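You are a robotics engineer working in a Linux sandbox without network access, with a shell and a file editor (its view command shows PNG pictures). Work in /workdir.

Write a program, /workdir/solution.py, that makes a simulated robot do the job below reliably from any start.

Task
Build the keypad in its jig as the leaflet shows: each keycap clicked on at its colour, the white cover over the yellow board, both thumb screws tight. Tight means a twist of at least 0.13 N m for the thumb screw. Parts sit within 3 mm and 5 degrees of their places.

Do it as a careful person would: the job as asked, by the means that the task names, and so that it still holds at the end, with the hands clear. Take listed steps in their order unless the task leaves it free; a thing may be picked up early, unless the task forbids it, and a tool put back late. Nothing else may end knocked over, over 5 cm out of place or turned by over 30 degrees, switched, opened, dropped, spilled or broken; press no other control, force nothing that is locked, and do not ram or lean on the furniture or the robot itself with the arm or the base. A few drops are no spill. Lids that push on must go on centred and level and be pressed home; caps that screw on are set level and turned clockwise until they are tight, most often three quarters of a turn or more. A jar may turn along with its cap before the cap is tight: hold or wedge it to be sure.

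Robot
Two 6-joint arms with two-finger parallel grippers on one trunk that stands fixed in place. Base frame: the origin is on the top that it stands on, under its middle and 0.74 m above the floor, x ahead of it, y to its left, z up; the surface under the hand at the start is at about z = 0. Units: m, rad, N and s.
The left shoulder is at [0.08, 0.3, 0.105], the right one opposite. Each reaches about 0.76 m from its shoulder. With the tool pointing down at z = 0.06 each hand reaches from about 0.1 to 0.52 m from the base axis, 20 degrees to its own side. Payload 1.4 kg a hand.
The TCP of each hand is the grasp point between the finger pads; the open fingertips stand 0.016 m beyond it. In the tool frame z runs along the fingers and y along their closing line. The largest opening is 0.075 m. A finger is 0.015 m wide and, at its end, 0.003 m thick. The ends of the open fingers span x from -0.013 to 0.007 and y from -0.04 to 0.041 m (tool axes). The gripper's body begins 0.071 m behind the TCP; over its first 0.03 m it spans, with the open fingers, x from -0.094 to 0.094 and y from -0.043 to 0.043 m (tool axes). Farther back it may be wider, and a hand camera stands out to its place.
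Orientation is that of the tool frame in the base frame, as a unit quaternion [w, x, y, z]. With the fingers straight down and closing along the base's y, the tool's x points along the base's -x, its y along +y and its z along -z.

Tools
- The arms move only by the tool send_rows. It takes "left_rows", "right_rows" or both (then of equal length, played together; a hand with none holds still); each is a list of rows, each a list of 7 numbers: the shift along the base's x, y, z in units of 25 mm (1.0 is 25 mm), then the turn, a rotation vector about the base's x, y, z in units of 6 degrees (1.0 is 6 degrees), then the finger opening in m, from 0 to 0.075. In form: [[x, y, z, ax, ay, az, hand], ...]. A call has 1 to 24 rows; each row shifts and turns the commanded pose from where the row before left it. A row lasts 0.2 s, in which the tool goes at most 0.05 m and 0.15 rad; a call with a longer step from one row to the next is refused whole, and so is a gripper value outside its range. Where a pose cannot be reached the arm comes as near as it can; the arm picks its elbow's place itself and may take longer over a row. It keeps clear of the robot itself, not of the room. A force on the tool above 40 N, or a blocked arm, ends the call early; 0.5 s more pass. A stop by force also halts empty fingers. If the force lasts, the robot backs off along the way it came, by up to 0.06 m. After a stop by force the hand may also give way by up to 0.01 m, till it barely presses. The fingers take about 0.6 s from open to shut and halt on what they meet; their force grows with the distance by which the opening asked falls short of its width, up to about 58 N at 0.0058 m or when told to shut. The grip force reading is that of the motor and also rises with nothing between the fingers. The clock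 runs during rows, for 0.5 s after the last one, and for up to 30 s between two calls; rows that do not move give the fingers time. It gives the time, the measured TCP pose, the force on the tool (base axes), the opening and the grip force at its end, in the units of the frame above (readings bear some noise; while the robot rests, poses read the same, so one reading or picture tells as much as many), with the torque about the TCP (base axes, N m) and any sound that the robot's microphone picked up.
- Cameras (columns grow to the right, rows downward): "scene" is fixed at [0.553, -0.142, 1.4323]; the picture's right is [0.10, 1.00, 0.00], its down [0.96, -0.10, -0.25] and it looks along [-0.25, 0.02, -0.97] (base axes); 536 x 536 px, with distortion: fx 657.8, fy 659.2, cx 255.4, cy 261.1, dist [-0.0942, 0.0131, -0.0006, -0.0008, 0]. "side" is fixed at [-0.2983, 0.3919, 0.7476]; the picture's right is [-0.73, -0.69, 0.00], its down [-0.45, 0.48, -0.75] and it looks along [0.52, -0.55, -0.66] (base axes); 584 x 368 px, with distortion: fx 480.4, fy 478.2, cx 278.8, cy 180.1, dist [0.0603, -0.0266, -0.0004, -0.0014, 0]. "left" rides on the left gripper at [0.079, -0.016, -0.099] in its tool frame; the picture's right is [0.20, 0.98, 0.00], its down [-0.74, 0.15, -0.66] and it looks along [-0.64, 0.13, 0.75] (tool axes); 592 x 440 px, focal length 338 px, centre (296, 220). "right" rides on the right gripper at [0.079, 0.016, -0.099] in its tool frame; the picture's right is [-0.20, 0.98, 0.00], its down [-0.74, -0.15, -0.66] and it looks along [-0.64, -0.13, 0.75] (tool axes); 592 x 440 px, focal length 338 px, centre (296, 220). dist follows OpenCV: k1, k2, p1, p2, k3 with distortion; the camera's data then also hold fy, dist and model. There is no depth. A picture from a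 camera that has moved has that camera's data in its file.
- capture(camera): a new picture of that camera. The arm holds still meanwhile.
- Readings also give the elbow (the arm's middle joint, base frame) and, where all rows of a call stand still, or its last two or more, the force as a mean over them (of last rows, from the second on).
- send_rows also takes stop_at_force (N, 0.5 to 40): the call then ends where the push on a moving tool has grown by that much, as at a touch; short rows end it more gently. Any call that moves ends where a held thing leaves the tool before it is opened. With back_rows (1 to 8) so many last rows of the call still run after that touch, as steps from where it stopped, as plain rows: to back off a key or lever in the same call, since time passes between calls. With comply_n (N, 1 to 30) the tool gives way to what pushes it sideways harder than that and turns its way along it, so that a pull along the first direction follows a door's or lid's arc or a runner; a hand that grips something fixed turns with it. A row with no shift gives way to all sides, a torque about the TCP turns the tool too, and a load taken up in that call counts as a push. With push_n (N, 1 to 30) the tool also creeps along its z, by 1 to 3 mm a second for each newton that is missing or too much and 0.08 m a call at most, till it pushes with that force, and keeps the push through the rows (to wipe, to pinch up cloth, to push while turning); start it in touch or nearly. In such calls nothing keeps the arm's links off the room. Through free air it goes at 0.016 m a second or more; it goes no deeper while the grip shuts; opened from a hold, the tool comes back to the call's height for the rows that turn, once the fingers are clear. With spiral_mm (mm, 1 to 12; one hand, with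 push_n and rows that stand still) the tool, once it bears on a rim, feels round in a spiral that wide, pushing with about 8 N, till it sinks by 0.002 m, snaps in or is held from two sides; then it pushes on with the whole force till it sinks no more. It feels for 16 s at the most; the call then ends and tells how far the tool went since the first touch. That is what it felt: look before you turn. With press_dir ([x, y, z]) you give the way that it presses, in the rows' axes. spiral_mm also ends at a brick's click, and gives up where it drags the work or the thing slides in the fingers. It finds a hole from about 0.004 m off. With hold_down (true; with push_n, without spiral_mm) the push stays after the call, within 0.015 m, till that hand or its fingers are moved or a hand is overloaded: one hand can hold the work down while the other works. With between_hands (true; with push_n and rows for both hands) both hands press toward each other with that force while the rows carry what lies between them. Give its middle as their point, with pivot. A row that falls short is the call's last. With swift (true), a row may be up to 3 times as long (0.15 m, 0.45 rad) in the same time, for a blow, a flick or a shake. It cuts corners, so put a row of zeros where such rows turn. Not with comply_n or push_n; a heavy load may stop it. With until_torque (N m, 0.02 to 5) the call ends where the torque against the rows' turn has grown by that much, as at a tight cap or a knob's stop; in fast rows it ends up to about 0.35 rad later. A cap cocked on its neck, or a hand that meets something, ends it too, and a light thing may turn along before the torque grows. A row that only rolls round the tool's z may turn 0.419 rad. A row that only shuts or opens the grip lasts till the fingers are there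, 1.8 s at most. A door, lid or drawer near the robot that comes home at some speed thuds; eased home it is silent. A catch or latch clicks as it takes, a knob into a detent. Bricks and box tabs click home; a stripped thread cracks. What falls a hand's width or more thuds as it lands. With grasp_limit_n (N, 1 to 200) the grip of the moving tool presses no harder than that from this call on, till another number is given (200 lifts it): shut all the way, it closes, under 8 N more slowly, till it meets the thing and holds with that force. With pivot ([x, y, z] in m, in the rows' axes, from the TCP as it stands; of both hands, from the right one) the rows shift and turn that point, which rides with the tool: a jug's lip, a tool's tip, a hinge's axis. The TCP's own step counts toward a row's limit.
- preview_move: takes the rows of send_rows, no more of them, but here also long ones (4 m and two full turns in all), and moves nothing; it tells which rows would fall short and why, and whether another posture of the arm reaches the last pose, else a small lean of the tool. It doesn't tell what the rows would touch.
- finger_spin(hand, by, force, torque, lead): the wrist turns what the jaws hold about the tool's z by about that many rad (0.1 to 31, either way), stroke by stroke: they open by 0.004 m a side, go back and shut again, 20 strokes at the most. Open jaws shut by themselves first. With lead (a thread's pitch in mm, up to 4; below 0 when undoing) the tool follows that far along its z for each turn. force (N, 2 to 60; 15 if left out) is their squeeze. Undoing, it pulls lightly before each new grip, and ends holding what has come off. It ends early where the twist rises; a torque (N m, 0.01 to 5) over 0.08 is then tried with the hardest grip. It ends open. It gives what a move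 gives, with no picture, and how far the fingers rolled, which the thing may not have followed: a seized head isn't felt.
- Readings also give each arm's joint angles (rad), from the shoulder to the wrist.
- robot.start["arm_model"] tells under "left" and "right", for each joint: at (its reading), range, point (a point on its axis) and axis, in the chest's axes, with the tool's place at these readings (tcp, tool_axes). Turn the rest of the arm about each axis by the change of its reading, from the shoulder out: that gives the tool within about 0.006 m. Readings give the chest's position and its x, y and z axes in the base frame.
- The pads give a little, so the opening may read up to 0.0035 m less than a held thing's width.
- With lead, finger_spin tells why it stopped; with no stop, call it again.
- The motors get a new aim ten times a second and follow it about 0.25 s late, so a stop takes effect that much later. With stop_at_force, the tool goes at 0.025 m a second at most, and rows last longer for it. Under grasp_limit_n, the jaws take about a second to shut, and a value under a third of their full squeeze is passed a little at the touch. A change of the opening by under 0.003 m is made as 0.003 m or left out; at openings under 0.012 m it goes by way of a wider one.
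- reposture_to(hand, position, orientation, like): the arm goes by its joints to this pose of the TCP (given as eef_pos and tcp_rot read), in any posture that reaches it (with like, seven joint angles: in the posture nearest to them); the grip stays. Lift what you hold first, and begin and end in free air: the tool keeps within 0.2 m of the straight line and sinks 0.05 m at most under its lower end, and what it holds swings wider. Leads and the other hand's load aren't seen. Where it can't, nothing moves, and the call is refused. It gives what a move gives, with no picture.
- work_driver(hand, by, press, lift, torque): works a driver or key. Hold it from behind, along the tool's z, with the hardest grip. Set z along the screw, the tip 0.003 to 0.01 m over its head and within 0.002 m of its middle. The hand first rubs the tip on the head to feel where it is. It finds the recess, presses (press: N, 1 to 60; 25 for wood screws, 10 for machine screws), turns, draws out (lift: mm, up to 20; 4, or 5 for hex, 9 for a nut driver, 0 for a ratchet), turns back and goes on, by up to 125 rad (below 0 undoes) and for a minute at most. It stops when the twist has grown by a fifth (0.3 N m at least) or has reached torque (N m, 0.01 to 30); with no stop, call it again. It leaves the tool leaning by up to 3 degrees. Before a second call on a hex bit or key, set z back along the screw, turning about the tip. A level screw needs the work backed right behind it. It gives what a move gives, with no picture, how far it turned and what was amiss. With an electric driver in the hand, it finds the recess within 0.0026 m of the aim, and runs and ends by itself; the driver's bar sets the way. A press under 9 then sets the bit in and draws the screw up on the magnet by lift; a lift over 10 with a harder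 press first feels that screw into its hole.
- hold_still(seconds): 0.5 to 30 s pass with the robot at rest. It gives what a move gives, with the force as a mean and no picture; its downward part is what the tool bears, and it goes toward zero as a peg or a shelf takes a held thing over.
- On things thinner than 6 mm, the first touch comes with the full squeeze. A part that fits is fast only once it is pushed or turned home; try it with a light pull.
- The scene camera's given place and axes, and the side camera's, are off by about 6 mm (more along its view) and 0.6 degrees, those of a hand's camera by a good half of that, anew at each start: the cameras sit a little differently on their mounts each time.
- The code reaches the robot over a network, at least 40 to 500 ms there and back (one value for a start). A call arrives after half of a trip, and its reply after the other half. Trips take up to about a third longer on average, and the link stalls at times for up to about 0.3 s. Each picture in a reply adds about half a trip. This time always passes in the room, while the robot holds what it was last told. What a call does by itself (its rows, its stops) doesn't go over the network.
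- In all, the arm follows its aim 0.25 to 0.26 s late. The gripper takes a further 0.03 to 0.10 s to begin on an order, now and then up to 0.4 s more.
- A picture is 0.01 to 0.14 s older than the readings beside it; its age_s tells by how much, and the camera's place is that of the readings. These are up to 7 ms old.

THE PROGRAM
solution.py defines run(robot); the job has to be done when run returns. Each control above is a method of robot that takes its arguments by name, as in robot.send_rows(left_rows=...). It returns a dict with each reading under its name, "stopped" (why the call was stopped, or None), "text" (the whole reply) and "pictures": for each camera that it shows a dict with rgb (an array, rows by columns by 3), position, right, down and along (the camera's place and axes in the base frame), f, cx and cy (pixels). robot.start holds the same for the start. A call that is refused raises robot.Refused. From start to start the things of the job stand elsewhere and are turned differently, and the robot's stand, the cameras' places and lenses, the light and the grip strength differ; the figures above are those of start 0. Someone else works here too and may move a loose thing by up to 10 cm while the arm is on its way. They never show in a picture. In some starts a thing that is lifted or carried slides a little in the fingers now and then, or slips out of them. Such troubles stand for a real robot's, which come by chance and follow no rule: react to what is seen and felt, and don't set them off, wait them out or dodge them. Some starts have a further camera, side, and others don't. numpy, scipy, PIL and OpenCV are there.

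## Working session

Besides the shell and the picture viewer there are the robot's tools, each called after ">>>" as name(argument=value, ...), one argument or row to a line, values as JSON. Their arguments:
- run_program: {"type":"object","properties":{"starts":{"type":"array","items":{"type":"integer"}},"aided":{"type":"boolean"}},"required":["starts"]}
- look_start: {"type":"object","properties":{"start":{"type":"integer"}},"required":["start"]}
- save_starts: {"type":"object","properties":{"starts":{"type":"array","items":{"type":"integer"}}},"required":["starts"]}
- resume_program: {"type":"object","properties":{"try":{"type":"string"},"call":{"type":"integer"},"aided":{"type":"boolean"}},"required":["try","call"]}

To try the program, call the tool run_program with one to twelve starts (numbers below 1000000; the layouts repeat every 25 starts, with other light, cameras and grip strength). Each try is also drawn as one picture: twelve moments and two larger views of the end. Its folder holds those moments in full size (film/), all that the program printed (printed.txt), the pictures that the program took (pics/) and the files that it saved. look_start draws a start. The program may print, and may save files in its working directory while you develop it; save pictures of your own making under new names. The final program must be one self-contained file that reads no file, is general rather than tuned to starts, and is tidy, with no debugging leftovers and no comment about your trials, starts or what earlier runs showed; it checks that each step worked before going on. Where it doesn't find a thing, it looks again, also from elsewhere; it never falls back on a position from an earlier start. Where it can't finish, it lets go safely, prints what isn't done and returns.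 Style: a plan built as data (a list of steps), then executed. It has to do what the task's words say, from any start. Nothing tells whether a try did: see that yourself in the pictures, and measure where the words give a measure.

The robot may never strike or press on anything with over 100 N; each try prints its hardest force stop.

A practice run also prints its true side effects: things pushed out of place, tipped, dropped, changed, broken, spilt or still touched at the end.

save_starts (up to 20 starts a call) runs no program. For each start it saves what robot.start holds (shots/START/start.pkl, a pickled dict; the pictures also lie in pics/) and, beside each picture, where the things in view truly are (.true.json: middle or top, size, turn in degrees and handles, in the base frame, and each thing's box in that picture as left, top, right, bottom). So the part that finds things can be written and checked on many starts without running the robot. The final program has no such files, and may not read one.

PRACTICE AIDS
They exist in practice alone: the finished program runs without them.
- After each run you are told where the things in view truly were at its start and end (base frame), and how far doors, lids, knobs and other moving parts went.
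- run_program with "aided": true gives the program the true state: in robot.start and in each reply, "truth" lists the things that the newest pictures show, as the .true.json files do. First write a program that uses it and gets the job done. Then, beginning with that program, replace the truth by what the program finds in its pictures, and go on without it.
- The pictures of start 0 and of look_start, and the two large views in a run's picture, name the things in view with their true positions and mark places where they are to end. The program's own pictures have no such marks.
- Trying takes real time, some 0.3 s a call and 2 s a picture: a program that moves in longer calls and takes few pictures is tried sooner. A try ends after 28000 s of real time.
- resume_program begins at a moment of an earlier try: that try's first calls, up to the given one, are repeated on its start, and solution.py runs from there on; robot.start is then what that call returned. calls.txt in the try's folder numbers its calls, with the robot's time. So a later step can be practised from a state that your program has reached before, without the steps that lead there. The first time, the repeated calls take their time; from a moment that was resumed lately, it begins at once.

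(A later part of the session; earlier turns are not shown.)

View /tmp/v.png

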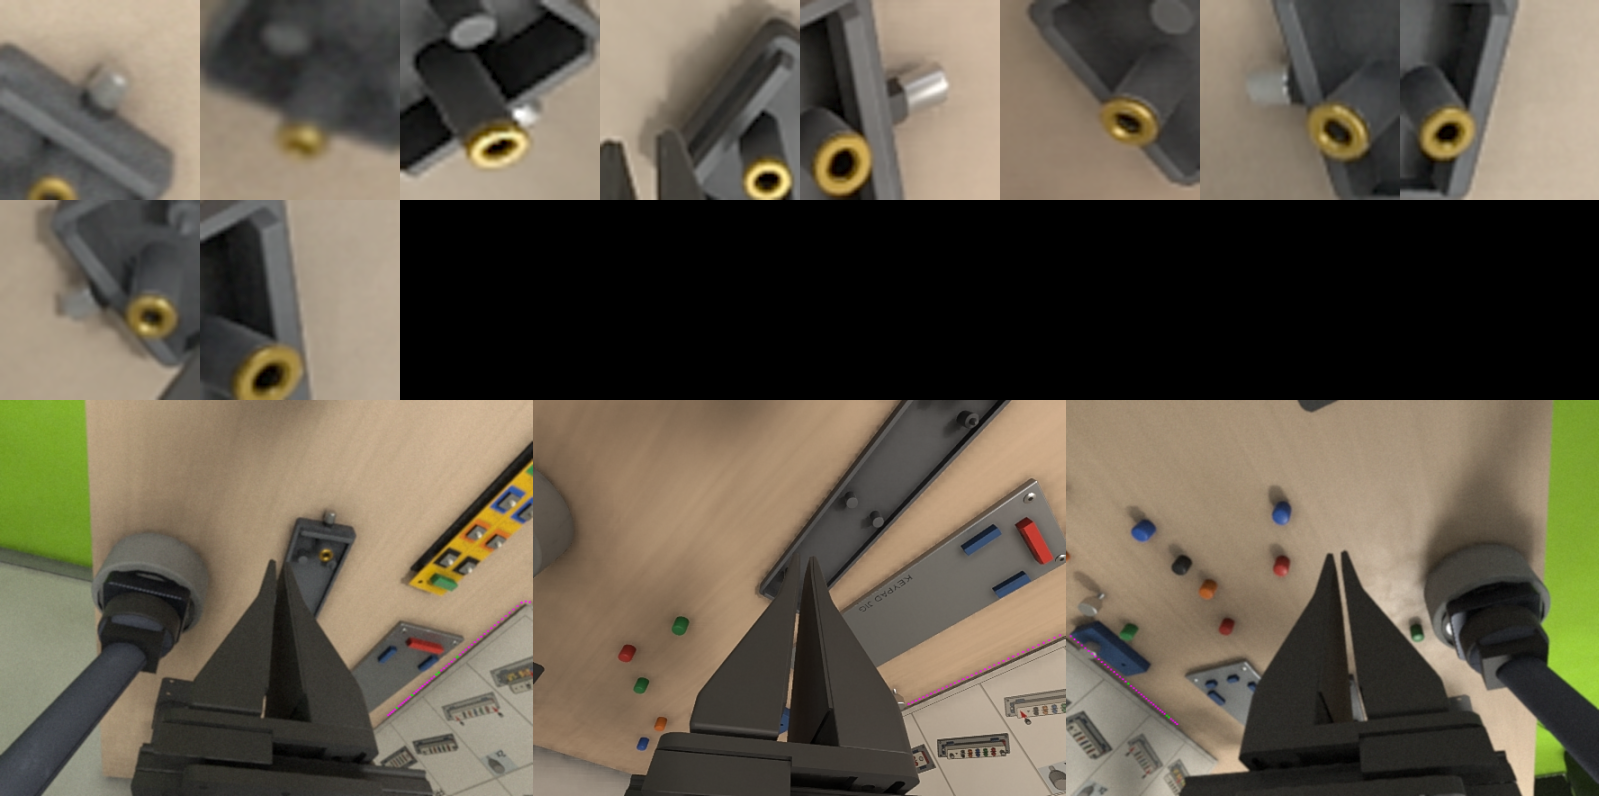

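```bash
cd /workdir; ls; ls src dev; wc -l src/*.py; cat src/00_head.py src/10_geometry.py src/20_shapes.py
```

```text
__pycache__
ck
dev
pics
runs
shots
solution.py
src
start0
dev:
ba.py
base.py
debug.py
dm.py
expl_head.py
kin0.py
mk.sh
models.py
mont.py
ortho.py
sv.py
worlds

src:
00_head.py
10_geometry.py
20_shapes.py
30_vision.py
40_kinematics.py
50_parts.py
60_arm.py
70_world.py
72_search.py
    8 src/00_head.py
   83 src/10_geometry.py
   84 src/20_shapes.py
  171 src/30_vision.py
   55 src/40_kinematics.py
  131 src/50_parts.py
  152 src/60_arm.py
  130 src/70_world.py
  165 src/72_search.py
  979 total
from dataclasses import dataclass

import cv2
import numpy as np
from scipy.linalg import block_diag
from scipy.spatial import ConvexHull
from scipy.spatial.transform import Rotation

# ---------------------------------------------------------------- geometry

MM = 0.001
UP = np.array([0.0, 0.0, 1.0])
norm = np.linalg.norm


def unit(v):
    return v / norm(v, axis=-1, keepdims=True)


def turn(vector):
    return Rotation.from_rotvec(vector).as_matrix()


def turn_of(matrix):
    return Rotation.from_matrix(matrix).as_rotvec()


def pose(position=(0, 0, 0), rotation=None):
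    T = np.eye(4)
    T[:3, 3] = position
    if rotation is not None:
        T[:3, :3] = rotation
    return T


def flat(x, y, yaw=0.0, z=0.0):
    """The pose of something that lies level."""
    return pose((x, y, z), turn(UP * yaw))


def inverse(T):
    return pose(-T[:3, :3].T @ T[:3, 3], T[:3, :3].T)


def apply(T, points):
    return np.asarray(points) @ T[:3, :3].T + T[:3, 3]


def heading(T):
    return np.arctan2(T[1, 0], T[0, 0])


def tilt(T):
    return np.arccos(np.clip(T[2, 2], -1, 1))


def wrap(angle):
    return (angle + np.pi) % (2 * np.pi) - np.pi


def nudged(T, step):
    """T shifted and turned about its own origin by a six-vector in the parent's axes."""
    return pose(T[:3, 3] + step[:3], turn(step[3:]) @ T[:3, :3])


def difference(A, B):
    """The six-vector that nudges B into A."""
    return np.r_[A[:3, 3] - B[:3, 3], turn_of(A[:3, :3] @ B[:3, :3].T)]


def shifted(T, offset):
    return pose(T[:3, 3] + offset, T[:3, :3])


def doubt(across, up, tilting, turning):
    """The standard deviations of a pose, from mm and degrees."""
    return np.r_[np.array([across, across, up]) * MM, np.radians([tilting, tilting, turning])]


def both(rotation):
    """A rotation that acts on six-vectors."""
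    return np.kron(np.eye(2), rotation)


def lever(offset):
    """What a nudge of a body does at a point of it that lies so far away."""
    matrix = np.eye(6)
    matrix[:3, 3:] = np.cross(offset, np.eye(3))
    return matrix


# ---------------------------------------------------------------- shapes

COLOURS = dict(
    wood=(192, 163, 132), plate=(125, 125, 125), guide=(55, 85, 145), stop=(180, 48, 42),
    case=(72, 72, 76), floor=(55, 55, 59), brass=(170, 125, 35), hole=(45, 38, 32),
    yellow=(210, 162, 20), white=(222, 218, 212), steel=(135, 130, 126), stem=(205, 198, 182),
    red=(190, 50, 45), green=(48, 135, 65), blue=(48, 85, 175), orange=(222, 115, 38),
    black=(40, 38, 38), mint=(60, 160, 90), finger=(48, 45, 42), paper=(215, 206, 185),
    knurl=(200, 170, 140), shine=(205, 202, 196), gloom=(66, 64, 60))
PALETTE = np.array(list(COLOURS.values()), float)
MATERIAL = {name: i for i, name in enumerate(COLOURS)}
SLABS = unit(np.array([(np.cos(a), np.sin(a), 0) for a in np.arange(8) * np.pi / 4]
                      + [UP, -UP, (0, 265, 96.5), (0, -265, 96.5)]))


def box(x, y, length, width, low, high, corner=0.0):
    """The corners of an upright block, with its vertical edges rounded."""
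    steps = np.radians([0, 45, 90] if corner else [45])
    outline = [(x + sx * (length / 2 - corner + corner * np.cos(a)), y + sy * (width / 2 - corner + corner * np.sin(a)))
               for sx in (-1, 1) for sy in (-1, 1) for a in steps]
    return np.array([(u, v, z) for u, v in outline for z in (low, high)])


def lathe(x, y, *rings, sides=20):
    """The corners of an upright round body, from its (diameter, height) rings."""
    angles = np.arange(sides) * 2 * np.pi / sides
    return np.array([(x + d / 2 * np.cos(a), y + d / 2 * np.sin(a), z) for d, z in rings for a in angles])


class Shape:
    """Convex solids, given as (corners in mm, material), with sample points along their edges."""

    def __init__(self, solids, spacing=2.5):
        solids = self.solids = list(solids)
        self.planes, self.balls, self.materials = [], [], []
        self.corners = np.vstack([corners for corners, _ in solids]) * MM
        self.radius = norm(self.corners, axis=1).max()
        self.bounds = np.array([(corners * MM @ SLABS.T).max(0) for corners, _ in solids if np.ptp(corners[:, 2]) > 0.3])
        ends, share, normals, first = [], [], [], 0
        for corners, material in solids:
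            hull = ConvexHull(corners * MM)
            middle = corners.mean(0) * MM
            self.planes.append(np.unique(hull.equations.round(7), axis=0))
            self.balls.append((middle, norm(corners * MM - middle, axis=1).max()))
            self.materials.append(MATERIAL[material])
            thin = np.ptp(corners[:, 2]) < 0.3
            for face, others in enumerate(hull.neighbors):
                for k, other in enumerate(others):
                    a, b = hull.equations[face, :3], hull.equations[other, :3]
                    if other < face or a @ b > 0.9999 or (thin and max(a[2], b[2]) < 0.9):
                        continue
                    i, j = np.delete(hull.simplices[face], k)
                    count = max(1, round(norm(corners[i] - corners[j]) / spacing))
                    for t in (np.arange(count) + 0.5) / count:
                        ends.append((first + i, first + j))
                        share.append(t)
                        normals.append((a, b))
            first += len(corners)
        self.ends, self.share, self.normals = np.array(ends), np.array(share)[:, None], np.array(normals)
        a, b = self.corners[self.ends[:, 0]], self.corners[self.ends[:, 1]]
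        self.points, self.tangents = a + (b - a) * self.share, unit(b - a)
        self.sharp = (self.normals[:, 0] * self.normals[:, 1]).sum(1) < 0.6

    def distance(self, points):
        """A lower bound of how far each point is from the shape."""
        return ((points @ SLABS.T)[:, None] - self.bounds).max(2).min(1)

    def cast(self, eye, rays):
        """Distance, material (-1 for none) and normal of what each unit ray meets first."""
        depth, material, normal = np.full(len(rays), np.inf), np.full(len(rays), -1), np.tile(UP, (len(rays), 1))
        for planes, (middle, radius), paint in zip(self.planes, self.balls, self.materials):
            near = np.flatnonzero((middle - eye) @ (middle - eye) - (rays @ (middle - eye)) ** 2 <= radius ** 2)
            if not len(near):
                continue
            slope = rays[near] @ planes[:, :3].T
            reach = -(planes[:, :3] @ eye + planes[:, 3]) / np.where(slope == 0, 1e-12, slope)
            entry = np.where(slope < 0, reach, -np.inf)
            face, enter = entry.argmax(1), entry.max(1)
            hit = (enter < np.where(slope < 0, np.inf, reach).min(1)) & (enter > 0) & (enter < depth[near])
            near = near[hit]
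            depth[near], material[near], normal[near] = enter[hit], paint, planes[face[hit], :3]
        return depth, material, normal
```

```bash
cd /workdir; cat src/30_vision.py src/40_kinematics.py
```

```text
# ---------------------------------------------------------------- pictures

OPPONENT = np.array([[0.17, 0.22, 0.11], [0.8, -0.8, 0.0], [0.35, 0.35, -0.7]])


def tone(rgb):
    """Brightness and two hues; differences of it do not depend on the light's strength or cast."""
    return np.log(rgb + 14.0) @ OPPONENT.T


def likeness(seen, expected):
    return 2 * (seen * expected).sum(-1) / ((seen ** 2).sum(-1) + (expected ** 2).sum(-1) + 1e-9)


class View:
    """A picture with its lens and its camera's pose."""

    def __init__(self, picture):
        self.rgb = np.ascontiguousarray(picture["rgb"], np.uint8)
        axes = np.array([picture["right"], picture["down"], picture["along"]], float).T
        self.T = pose(picture["position"], Rotation.from_matrix(axes).as_matrix())
        self.focal = np.array([picture["f"], picture.get("fy", picture["f"])])
        self.centre = np.array([picture["cx"], picture["cy"]]) - 0.5
        self.dist = np.array(picture.get("dist", np.zeros(5)), float)
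        self.free = np.zeros(self.rgb.shape[:2], np.uint8)
        self.free[3:-3, 3:-3] = 1

    def pixels(self, points):
        """Where points, given in the camera's axes, show."""
        xy = np.clip(points[..., :2] / np.maximum(points[..., 2:], 1e-3), -9, 9)
        if self.dist.any():
            k1, k2, p1, p2, k3 = self.dist
            x, y, r2 = xy[..., 0], xy[..., 1], np.minimum((xy ** 2).sum(-1), 2.5)
            gain = 1 + r2 * (k1 + r2 * (k2 + r2 * k3))
            xy = np.stack([x * gain + 2 * p1 * x * y + p2 * (r2 + 2 * x * x),
                           y * gain + p1 * (r2 + 2 * y * y) + 2 * p2 * x * y], -1)
        return xy * self.focal + self.centre

    def shows(self, pixels):
        u, v = np.moveaxis(np.rint(pixels).astype(int), -1, 0)
        return self.free[np.clip(v, 0, self.free.shape[0] - 1), np.clip(u, 0, self.free.shape[1] - 1)] > 0

    def sample(self, pixels):
        grid = pixels.reshape(len(pixels), -1, 2).astype(np.float32)
        colours = cv2.remap(self.rgb, grid, None, cv2.INTER_LINEAR, borderMode=cv2.BORDER_REPLICATE)
        return np.float32(colours).reshape(pixels.shape[:-1] + (3,))

    def tones(self):
        return cv2.transform(cv2.log(np.float32(cv2.GaussianBlur(self.rgb, (0, 0), 1.1)) + 14), OPPONENT)

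    def hide(self, points):
        """Leave out the part of the picture that these points, in the camera's axes, span."""
        outline = cv2.convexHull(self.pixels(points).round().astype(np.int32))
        cv2.fillConvexPoly(self.free, outline, 0)
        cv2.polylines(self.free, [outline], True, 0, 6)


def render(scene, rays):
    """Depth and tone along rays, in a scene of (shape, pose in the camera's axes) on the table."""
    depth, colour = np.full(len(rays), np.inf), np.tile(PALETTE[MATERIAL["wood"]], (len(rays), 1))
    for shape, T in scene:
        near = np.flatnonzero(norm(np.cross(rays, T[:3, 3]), axis=1) <= shape.radius)
        if len(near):
            far, material, normal = shape.cast(inverse(T)[:3, 3], rays[near] @ T[:3, :3])
            first = far < depth[near]
            depth[near[first]] = far[first]
            colour[near[first]] = PALETTE[material[first]] * (0.62 + 0.38 * normal[first, 2:].clip(0))
    return depth, tone(colour)


class Outline:
    """The edges that a shape at a pose (in the camera's axes) should show, with their changes of colour."""

    def __init__(self, view, shape, T, others=(), gap=1.5, most=600):
        self.view, eye = view, inverse(T)[:3, 3]
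        facing = ((eye - shape.points)[:, None] * shape.normals).sum(-1) > 0
        seen = apply(T, shape.points)
        index = np.flatnonzero(((facing[:, 0] != facing[:, 1]) | (facing.all(1) & shape.sharp))
                               & (seen[:, 2] > 0.02) & view.shows(view.pixels(seen)))
        index = index[np.random.default_rng(0).permutation(len(index))[:3 * most]]
        rays, far = unit(seen[index]), norm(seen[index], axis=1)
        across = np.cross(rays, shape.tangents[index] @ T[:3, :3].T)
        side = across / (norm(across, axis=1, keepdims=True) + 1e-9) * gap / view.focal[0]
        depth, tones = render([(shape, T), *others], np.vstack([rays, unit(rays + side), unit(rays - side)]))
        (own, *beside), (_, one, other) = np.split(depth, 3), np.split(tones, 3)
        keep = np.flatnonzero((own > far - 0.0004) & (np.minimum(*beside) > far - 0.012)
                              & (norm(one - other, axis=1) > 0.12) & (norm(across, axis=1) > 0.25))[:most]
        self.index, self.change = index[keep], (one - other)[keep]
        self.points, self.tangents = shape.points[self.index], shape.tangents[self.index]
        self.side = (side * far[:, None])[keep] @ T[:3, :3]

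    def project(self, T):
        """The pixels of the edge points and the normals of the edges there."""
        at, ahead, beside = (self.view.pixels(apply(T, self.points + d)) for d in (0, self.tangents * 1e-4, self.side))
        normal = unit((ahead - at)[:, ::-1] * [1, -1] + 1e-12)
        return at, normal * np.sign(((beside - at) * normal).sum(1))[:, None]

    def search(self, T, reach):
        """For each point: how far along its normal the picture has such an edge, and how alike that is."""
        at, normal = self.project(T)
        steps, rows = np.arange(-reach - 2, reach + 3), np.arange(len(at))
        line = at[:, None] + steps[:, None] * normal[:, None]
        along = (normal[:, ::-1] * [1, -1])[:, None]
        profile = sum(self.view.sample(line + k * along) for k in (-0.8, 0.8)) / 2
        ahead, behind = (profile[:, 3:-1] + profile[:, 4:]) / 2, (profile[:, 1:-3] + profile[:, :-4]) / 2
        alike = likeness(tone(ahead) - tone(behind), self.change[:, None])
        weights = (self.change @ OPPONENT)[:, None] / ((ahead + behind) / 2 + 14)
        slope = profile[:, 2:] - profile[:, :-2]
        before, here, after = ((s * weights).sum(-1) for s in (slope[:, :-2], slope[:, 1:-1], slope[:, 2:]))
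        alike *= (here >= before) & (here > after) & (here > 0) & self.view.shows(line[:, 2:-2])
        best = (alike * np.exp(-0.5 * (steps[2:-2] / reach) ** 2)).argmax(1)
        before, here, after = before[rows, best], here[rows, best], after[rows, best]
        offset = steps[2:-2][best] + np.clip(0.5 * (before - after) / np.minimum(before - 2 * here + after, -1e-9), -1, 1)
        return at, normal, offset, np.where(alike[rows, best] > 0.3, alike[rows, best], 0)

    def gradient(self, T, normal):
        """How a nudge of the pose moves each point along its normal, in pixels."""
        points = apply(T, self.points)
        pull = normal * self.view.focal / points[:, 2:]
        pull = np.c_[pull, -(pull * points[:, :2]).sum(1) / points[:, 2]]
        return np.c_[pull, np.cross(points - T[:3, 3], pull)]


@dataclass
class Fit:
    T: np.ndarray
    information: np.ndarray
    score: float = 0.0
    count: int = 0


def fit(view, shape, T, prior, others=(), reaches=(8, 5, 3, 2, 2), expected=None):
    """Refine a shape's pose in the camera's axes; the score is the share of its edges that are found."""
    expected = T if expected is None else expected
    for n, reach in enumerate(reaches):
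        if n in (0, len(reaches) - 2):
            outline = Outline(view, shape, T, others)
        if len(outline.points) < 8:
            return Fit(T, np.zeros((6, 6)))
        _, normal, offset, alike = outline.search(T, reach)
        J, step = outline.gradient(T, normal), np.zeros(6)
        trust = alike * np.minimum(norm(outline.change, axis=1) / 0.5, 1) * min(1.0, 150 / len(alike)) / 0.6 ** 2
        for scale in (reach / 1.5, reach / 2.5, reach / 3.5, reach / 3.5):
            weight = trust / (1 + ((offset - J @ step) / scale) ** 2) ** 2
            information = J.T @ (J * weight[:, None])
            step = np.linalg.solve(information + prior, J.T @ (weight * offset) + prior @ difference(expected, T))
        T = nudged(T, step)
    found = (alike > 0) & (abs(offset - J @ step) < 1.0)
    strength = np.minimum(norm(outline.change, axis=1), 0.6)
    return Fit(T, information, float(strength @ found / strength.sum()), int(found.sum()))


def best_shifts(view, shape, T, reach, others=()):
    """Slide the shape's outline over the picture: the pose where it matches best, and how well."""
    outline = Outline(view, shape, T, others, gap=2.0, most=160)
    if len(outline.points) < 8:
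        return T, 0.0
    tones, (at, normal) = view.tones(), outline.project(T)
    steps = np.arange(-reach, reach + 1, 2.0)
    shifts = np.stack(np.meshgrid(steps, steps), -1).reshape(-1, 2)
    grid = (at[:, None] + shifts).astype(np.float32)
    one, other = (cv2.remap(tones, grid + np.float32(k * normal[:, None]), None, cv2.INTER_LINEAR,
                            borderMode=cv2.BORDER_REPLICATE) for k in (2.5, -2.5))
    alike = likeness(one - other, outline.change[:, None].astype(np.float32)).clip(0) ** 2
    score = np.where(view.shows(grid), alike, 0.1).mean(0)
    best = (score * (1 - 0.15 * (shifts ** 2).sum(1) / reach ** 2)).argmax()
    middle = apply(T, outline.points).mean(0)
    goal = middle + np.r_[shifts[best] / view.focal * middle[2], 0]
    return pose(rotation=turn(np.cross(unit(middle), unit(goal)))) @ T, float(score[best])


# ---------------------------------------------------------------- arm kinematics

SIDES = dict(left=1, right=-1)
AXES = np.eye(3)[[2, 1, 1, 1, 0, 2]]
LINKS = np.array([(0.02, 0, 0), (0, 0, 0.264), (-0.06, 0, 0.245), (0, 0, 0.074), (0, 0, 0), (0.044, 0, 0.1663)])
LIMITS = np.array([(-2.58, 2.58), (-1.53, 2.05), (0.3, 3.05), (-1.535, 1.535), (-1.53, 1.53), (-2.059, 2.059)])
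FOREARM, KINK = np.hypot(*LINKS[2, ::2]), np.arctan2(*LINKS[2, ::2])
DOWN = np.diag([-1.0, 1.0, -1.0])


def shoulder(side):
    return np.array([0.06, 0.3 * SIDES[side], 0.105])


def link_frames(side, joints, flaws=None):
    """The poses at the six joints and, last, of the tool; each can have a small flaw, in its own axes."""
    frames, T = [], pose(shoulder(side))
    for n, rotation in enumerate(turn(AXES * joints[:, None])):
        frames.append(T if flaws is None else T @ flaws[n])
        T = frames[-1] @ pose(rotation @ LINKS[n], rotation)
    return frames + [T if flaws is None else T @ flaws[6]]


def posture_of(side, T):
    """A tool pose as swing, radius of the wrist, height of the tool, pitch, sideways lean and roll."""
    x, y, _ = apply(T, -LINKS[5]) - shoulder(side)
    radius = np.hypot(x, y)
    out, across = (x * T[0, :3] + y * T[1, :3]) / radius, (x * T[1, :3] - y * T[0, :3]) / radius
    return np.array([np.arctan2(y, x), radius, T[2, 3], np.arctan2(out[2], T[2, 2]) % (2 * np.pi),
                     -np.arcsin(np.clip(across[2], -1, 1)), np.arctan2(across[0], across[1])])


def pose_of(side, posture):
    swing, radius, height, pitch, lean, roll = posture
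    rotation = Rotation.from_euler("ZYX", (swing, pitch, lean)).as_matrix() @ turn(UP * roll)
    x, y, _ = shoulder(side) + radius * np.array([np.cos(swing), np.sin(swing), 0]) + rotation @ LINKS[5]
    return pose((x, y, height), rotation)


def joints_for(side, T):
    """The joint angles that put the tool at T; where it is too far, the elbow is past its limit."""
    swing, radius, height, pitch, lean, roll = posture_of(side, T)
    r = radius - LINKS[0, 0] - LINKS[3, 2] * np.sin(pitch)
    z = height - T[2, :3] @ LINKS[5] - shoulder(side)[2] - LINKS[3, 2] * np.cos(pitch)
    upper = LINKS[1, 2]
    bend = np.arccos(np.clip((r * r + z * z - upper ** 2 - FOREARM ** 2) / (2 * upper * FOREARM), -1, 1))
    lift = np.arctan2(r, z) - np.arctan2(FOREARM * np.sin(bend), upper + FOREARM * np.cos(bend))
    return np.array([swing, lift, bend - KINK, pitch - lift - bend + KINK, lean, roll])


def slack(joints):
    """How far the joints are from their nearest limit, in rad."""
    return min((joints - LIMITS[:, 0]).min(), (LIMITS[:, 1] - joints).min())
```

```bash
cd /workdir; cat src/50_parts.py src/60_arm.py
```

```text
# ---------------------------------------------------------------- the parts, in mm, with +x toward the cable gland

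KEY_COLOURS = ("red", "green", "blue", "orange", "black")
KEYS = [(colour, -74 + 32 * n, y) for n, colour in enumerate(KEY_COLOURS) for y in (-12.5, 12.5)]
ENDS = (-1, 1)


def guide(middle, length, face, top, across=False):
    """A chamfered block of the jig, whose inner face is that far from the jig's middle."""
    profile = [(0, 8), (0, top - 2), (2.6, top), (9.8, top), (9.8, 8)]
    corners = np.array([(middle + end * length / 2, face + np.sign(face) * u, z) for end in ENDS for u, z in profile])
    return corners[:, [1, 0, 2]] if across else corners


def mark(x, y, diameter, z, sides=20):
    return lathe(x, y, (diameter, z), (diameter, z + 0.02), sides=sides), "hole"


def jig_solids():
    yield box(0, 0, 300, 99.6, 0, 8), "plate"
    yield guide(0, 49.8, -123, 17.6, across=True), "stop"
    for end in ENDS:
        yield guide(18 * end, 13.8, 123, 15.8, across=True), "guide"
        for side in ENDS:
            yield guide(95.2 * end, 29.8, 28.9 * side, 15.8), "guide"


def case_solids():
    yield box(0, 0, 244, 56, 0, 2.5, 4), "floor"
    for end in ENDS:
        yield box(0, 26.5 * end, 238, 3, 0, 12), "case"
        yield box(120.5 * end, 0, 3, 50, 0, 12), "case"
        yield box(116.5 * end, 0, 4.3, 47.6, 2, 17), "case"
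        yield lathe(106 * end, 0, (12, 2), (12, 30.4)), "case"
        yield lathe(106 * end, 0, (12, 30.4), (12, 30.5)), "brass"
        yield mark(106 * end, 0, 5.2, 30.5, 12)
        for x in (-88, 0, 88):
            yield lathe(x, 14.5 * end, (8.8, 2), (8.8, 18), sides=16), "case"


def gland_solids(material):
    yield lathe(7, 0, (11, 122), (11, 135), sides=12)[:, ::-1], material


def board_solids():
    yield box(0, 0, 190, 46, 0, 1.6), "yellow"
    yield box(76, 2.9, 8.8, 26, 1.6, 11.4), "mint"
    for end in ENDS:
        yield mark(88 * end, -14.1, 4.0, 1.6, 12)
    for colour, x, y in KEYS:
        yield box(x, y, 21.2, 18, 1.6, 1.62, 1.5), colour
        yield box(x, y, 11.9, 11.9, 1.6, 5.35), "black"
        yield box(x, y, 11.9, 11.9, 5.35, 5.4), "steel"
        yield lathe(x, y, (4, 5.4), (4, 8.9), (2.5, 10.4), sides=8), "stem"


def cover_solids():
    yield box(0, 0, 244, 56, 0, 23, 4), "white"
    for end in ENDS:
        yield mark(106 * end, 0, 6.7, 23, 12)
    for colour, x, y in KEYS:
        yield mark(x, y, 16.7, 23)
    for colour, x, y in KEYS[::2]:
        yield box(x, 0, 21.8, 3, 23, 23.02), colour


def cap_solids(colour):
    yield lathe(0, 0, (15, 0), (15, 14.5), (14.2, 15.6), (12.5, 16), sides=28), colour


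def screw_solids(top):
    yield lathe(0, 0, (5, 0), (5, 10), sides=8), "steel"
    yield lathe(0, 0, (17.8, 10), (17.8, 25.9), sides=28), "knurl"
    yield lathe(0, 0, (17.8, 25.9), (17.8, 26), sides=28), top


def block_solids():
    yield box(0, 0, 90, 36, 0, 14), "guide"


def rest_solids():
    yield box(0, 0, 170, 50, 0, 4), "case"
    for end in ENDS:
        yield box(62 * end, 0, 14, 54, 0, 13), "case"


def leaflet_solids():
    yield np.vstack([box(0, 0, 420, 193, 0, 1), box(0, 0, 420, 1, 264, 265)]), "paper"


def finger_solids(width):
    sections = [(5, -5.2, 0.3, 3.25, 16.2), (6, -26, 0.4, 6.9, -10), (6, -62, 4, 25.6, -55), (6, -90, 4, 33, -66)]
    for side in ENDS:
        rings = [[(x, side * (width / 2 + y), z) for x, y in ((near, gap), (near, back), (far, gap), (far, gap + 1.5))]
                 for near, far, gap, back, z in sections]
        for ring, following in zip(rings, rings[1:]):
            yield np.array(ring + following), "finger"


@dataclass(eq=False)
class Kind:
    """A sort of thing: its looks, the height at which it shows, and the width at which it is gripped."""
    name: str
    looks: list
    level: float
    width: float = 0.0
    round: bool = False

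    @property
    def shape(self):
        return self.looks[0]


JIG = Kind("jig", [Shape(jig_solids())], 0.008)
LEAFLET = Kind("leaflet", [Shape(leaflet_solids(), 6.0)], 0.008)
BLOCK = Kind("screw block", [Shape(block_solids())], 0.008)
REST = Kind("board rest", [Shape(rest_solids())], 0.008)
CASE = Kind("case", [Shape(case_solids())], 0.008, 0.056)
GLANDS = [Shape(gland_solids(material), 0.7) for material in ("steel", "gloom")]
BOARD = Kind("board", [Shape(board_solids())], 0.017, 0.046)
COVER = Kind("cover", [Shape(cover_solids())], 0.025, 0.056)
SCREW = Kind("thumb screw", [Shape(screw_solids(top), 1.0) for top in ("steel", "shine", "gloom")], 0.025, 0.018, True)
CAPS = {colour: Kind(colour + " keycap", [Shape(cap_solids(colour), 1.0)], 0.008, 0.015, True) for colour in KEY_COLOURS}

# The robot's own bulk. The links' solids are in the frames at the following joints.
FEET = [(0.06, -0.3, 0.09, 0.21), (0.06, 0.3, 0.09, 0.21), (0.0, 0.0, 0.1, 0.1)]
POLE = Shape([(lathe(0, 0, (100, 0), (90, 45)), "black"), (lathe(0, 0, (50, 0), (50, 800)), "black")], 100)
LINK_SOLIDS = {2: [box(0, 0, 70, 80, -300, 40)], 3: [box(0, 0, 64, 70, -260, 35)],
               6: [box(0, 0, 64, 64, -195, -95) - (44, 0, 0), box(-40, 0, 100, 140, -95, -60),
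                   box(55, 0, 100, 50, -115, -82), box(-20, 0, 50, 100, -60, 10)]}

# ---------------------------------------------------------------- the cameras and the arms

STICTION = np.array([2.0, 3.5, 4.0, 4.5, 6.0, 7.0]) * 0.001
OPEN = 0.075


class FixedCamera:
    """A camera on a stand, whose true pose is a little off the given one."""

    doubt, mount = doubt(6, 10, 0.6, 0.6), np.eye(4)

    def __init__(self, robot, name, arms):
        self.robot, self.name, self.arms, self.error = robot, name, arms, np.zeros(6)
        self.given = View(robot.start["pictures"][name]).T

    def frames(self, joints):
        return [self.given @ nudged(np.eye(4), self.error)]

    def correct(self, step):
        self.error += step

    def capture(self):
        return self.view_of(self.robot.capture(camera=self.name)["pictures"][self.name])

    def view_of(self, picture):
        """The picture as a view in which the robot is masked."""
        view = View(picture)
        view.eye, view.joints = self, None
        parts = [apply(T, corners * MM) for arm in self.arms for n, T in enumerate(arm.frames(arm.joints))
                 for corners in LINK_SOLIDS.get(n, ())]
        for corners in parts + [corners * MM for corners, _ in POLE.solids]:
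            view.hide(apply(inverse(self.given), corners))
        return view


class Arm:
    """One arm. Its poses are true ones: the readings, corrected by the flaws that the pictures reveal."""

    # Flaws at the base, at five joints, at the tool, and a last one that wanders as the arm moves.
    doubt = (np.array([(7, 7, 5, 1.1, 1.1, 1.6)] + [(0.3, 0.3, 0.3, 0.3, 1.5, 0.3)] * 3 + [
        (0.3, 0.3, 0.3, 1.5, 0.3, 0.3), (0.3, 0.3, 0.3, 0.3, 0.3, 1.5), (0.7, 0.7, 0.7, 0.25, 0.25, 0.25),
        (0.7, 0.7, 0.7, 0.2, 0.2, 0.2)]) * doubt(1, 1, 1, 1)).ravel()

    def __init__(self, robot, side):
        self.robot, self.side, self.error, self.held = robot, side, np.zeros((8, 6)), None
        self.note(robot.start)
        self.aim, self.opening, self.last_seen = self.joints.copy(), min(self.width, OPEN), self.joints
        self.mount = inverse(self.reading) @ View(robot.start["pictures"][side]).T

    def note(self, reply):
        w, *xyz = reply[self.side + "_tcp_rot"]
        self.reading = pose(reply[self.side + "_eef_pos"], Rotation.from_quat([*xyz, w]).as_matrix())
        self.joints = joints_for(self.side, self.reading)
        self.width, self.force = reply[self.side + "_width"], np.array(reply[self.side + "_ft_force"])
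        self.reply = reply

    def frames(self, joints):
        flaws = [pose(shift, rotation) for shift, rotation in zip(self.error[:, :3], turn(self.error[:, 3:]))]
        frames = link_frames(self.side, joints, flaws)
        return frames + [frames[-1] @ flaws[-1]]

    def correct(self, step):
        self.error += step.reshape(-1, 6)

    @property
    def T(self):
        return self.frames(self.joints)[-1]

    def joints_at(self, T):
        """The joint readings at which the tool truly is at T."""
        nominal = T
        for _ in range(4):
            joints = joints_for(self.side, nominal)
            nominal = nudged(link_frames(self.side, joints)[-1], difference(T, self.frames(joints)[-1]))
        return joints_for(self.side, nominal)

    def calibrate(self, picture):
        """Find from the open fingers where the camera truly sits; tells how well they matched."""
        view, fingers, given = View(picture), Shape(finger_solids(self.width / MM), 1.0), inverse(self.mount)
        view.free[300:] = 0
        rough = pose(best_shifts(view, fingers, given, 30)[0][:3, 3], given[:3, :3])
        found = fit(view, fingers, rough, np.diag(doubt(5, 5, 0.25, 0.25) ** -2), (), (12, 10, 8, 6, 4, 3, 2), given)
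        if found.score > 0.7:
            self.mount = inverse(found.T)
        return found.score

    def capture(self):
        return self.view_of(self.robot.capture(camera=self.side)["pictures"][self.side])

    def view_of(self, picture):
        """The picture as a view in which the hand itself is masked."""
        view = View(picture)
        view.eye, view.joints = self, self.joints
        for corners in [corners for corners, _ in finger_solids(self.width / MM)] + [box(-40, 0, 100, 150, -90, -63)]:
            view.hide(apply(inverse(self.mount), corners * MM))
        return view

    def play(self, poses, still=1, **options):
        """Send the commanded pose through these nominal poses; tells why it stopped early, if it did."""
        last, rows = link_frames(self.side, self.aim)[-1], []
        for T in poses:
            step = difference(T, last)
            rows.append([*(step[:3] / 0.025), *(np.degrees(step[3:]) / 6), self.opening])
            last = T
        rows += [[0.0] * 6 + [self.opening]] * still
        for first in range(0, len(rows), 24):
            self.note(self.robot.send_rows(**{self.side + "_rows": rows[first:first + 24]}, **options))
            if self.reply["stopped"]:
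                self.aim = self.joints
                return self.reply["stopped"]
        self.aim = joints_for(self.side, last)

    def command(self, joints):
        """What to command so that friction leaves the joints there."""
        way, lag = joints - self.joints, self.aim - self.joints
        sign = np.sign(way)
        needed = np.where(abs(way) > 0.02, STICTION, np.clip(sign * lag, 0.6 * STICTION, 2 * STICTION))
        return np.where(abs(way) > 0.25 * STICTION, joints + sign * needed, self.aim + way)

    def move(self, T, speed=1.0, straight=True, **options):
        """Go to T through free air."""
        before = self.joints
        start, goal = (link_frames(self.side, q)[-1] for q in (self.aim, self.command(self.joints_at(T))))
        stopped = self.play(path(self.side, start, goal, speed, straight), **options)
        moved = self.joints - before
        bias = (self.aim - self.joints - STICTION * np.sign(moved)) * (abs(moved) > 0.015)
        self.aim = self.aim - bias + np.clip(0.7 * bias, -STICTION, STICTION)
        return stopped

    def settle(self, T, points=((0, 0, 0.016),), within=0.0006, tries=3):
        """Correct until these points of the tool are where T puts them."""
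        for _ in range(tries):
            if norm(apply(self.T, points) - apply(T, points), axis=1).max() < within:
                break
            self.move(T)


def path(side, start, goal, speed=1.0, straight=True):
    """Poses from start to goal, a row apart, easing in and out: on a line, or swinging with the arm."""
    step, a, b = difference(goal, start), posture_of(side, start), posture_of(side, goal)

    def at(share):
        return nudged(start, step * share) if straight else pose_of(side, a + (b - a) * share)

    probes = [at(share) for share in np.linspace(0, 1, 7)]
    pieces = np.array([difference(B, A) for A, B in zip(probes, probes[1:])])
    rows = 6 * max(norm(pieces[:, :3], axis=1).max() / 0.045, norm(pieces[:, 3:], axis=1).max() / 0.14) / speed
    pace = np.ones(max(1, int(np.ceil(rows))) + (rows > 1))
    pace[[0, -1]] = 0.5
    return [at(share) for share in np.cumsum(pace) / pace.sum()]
```

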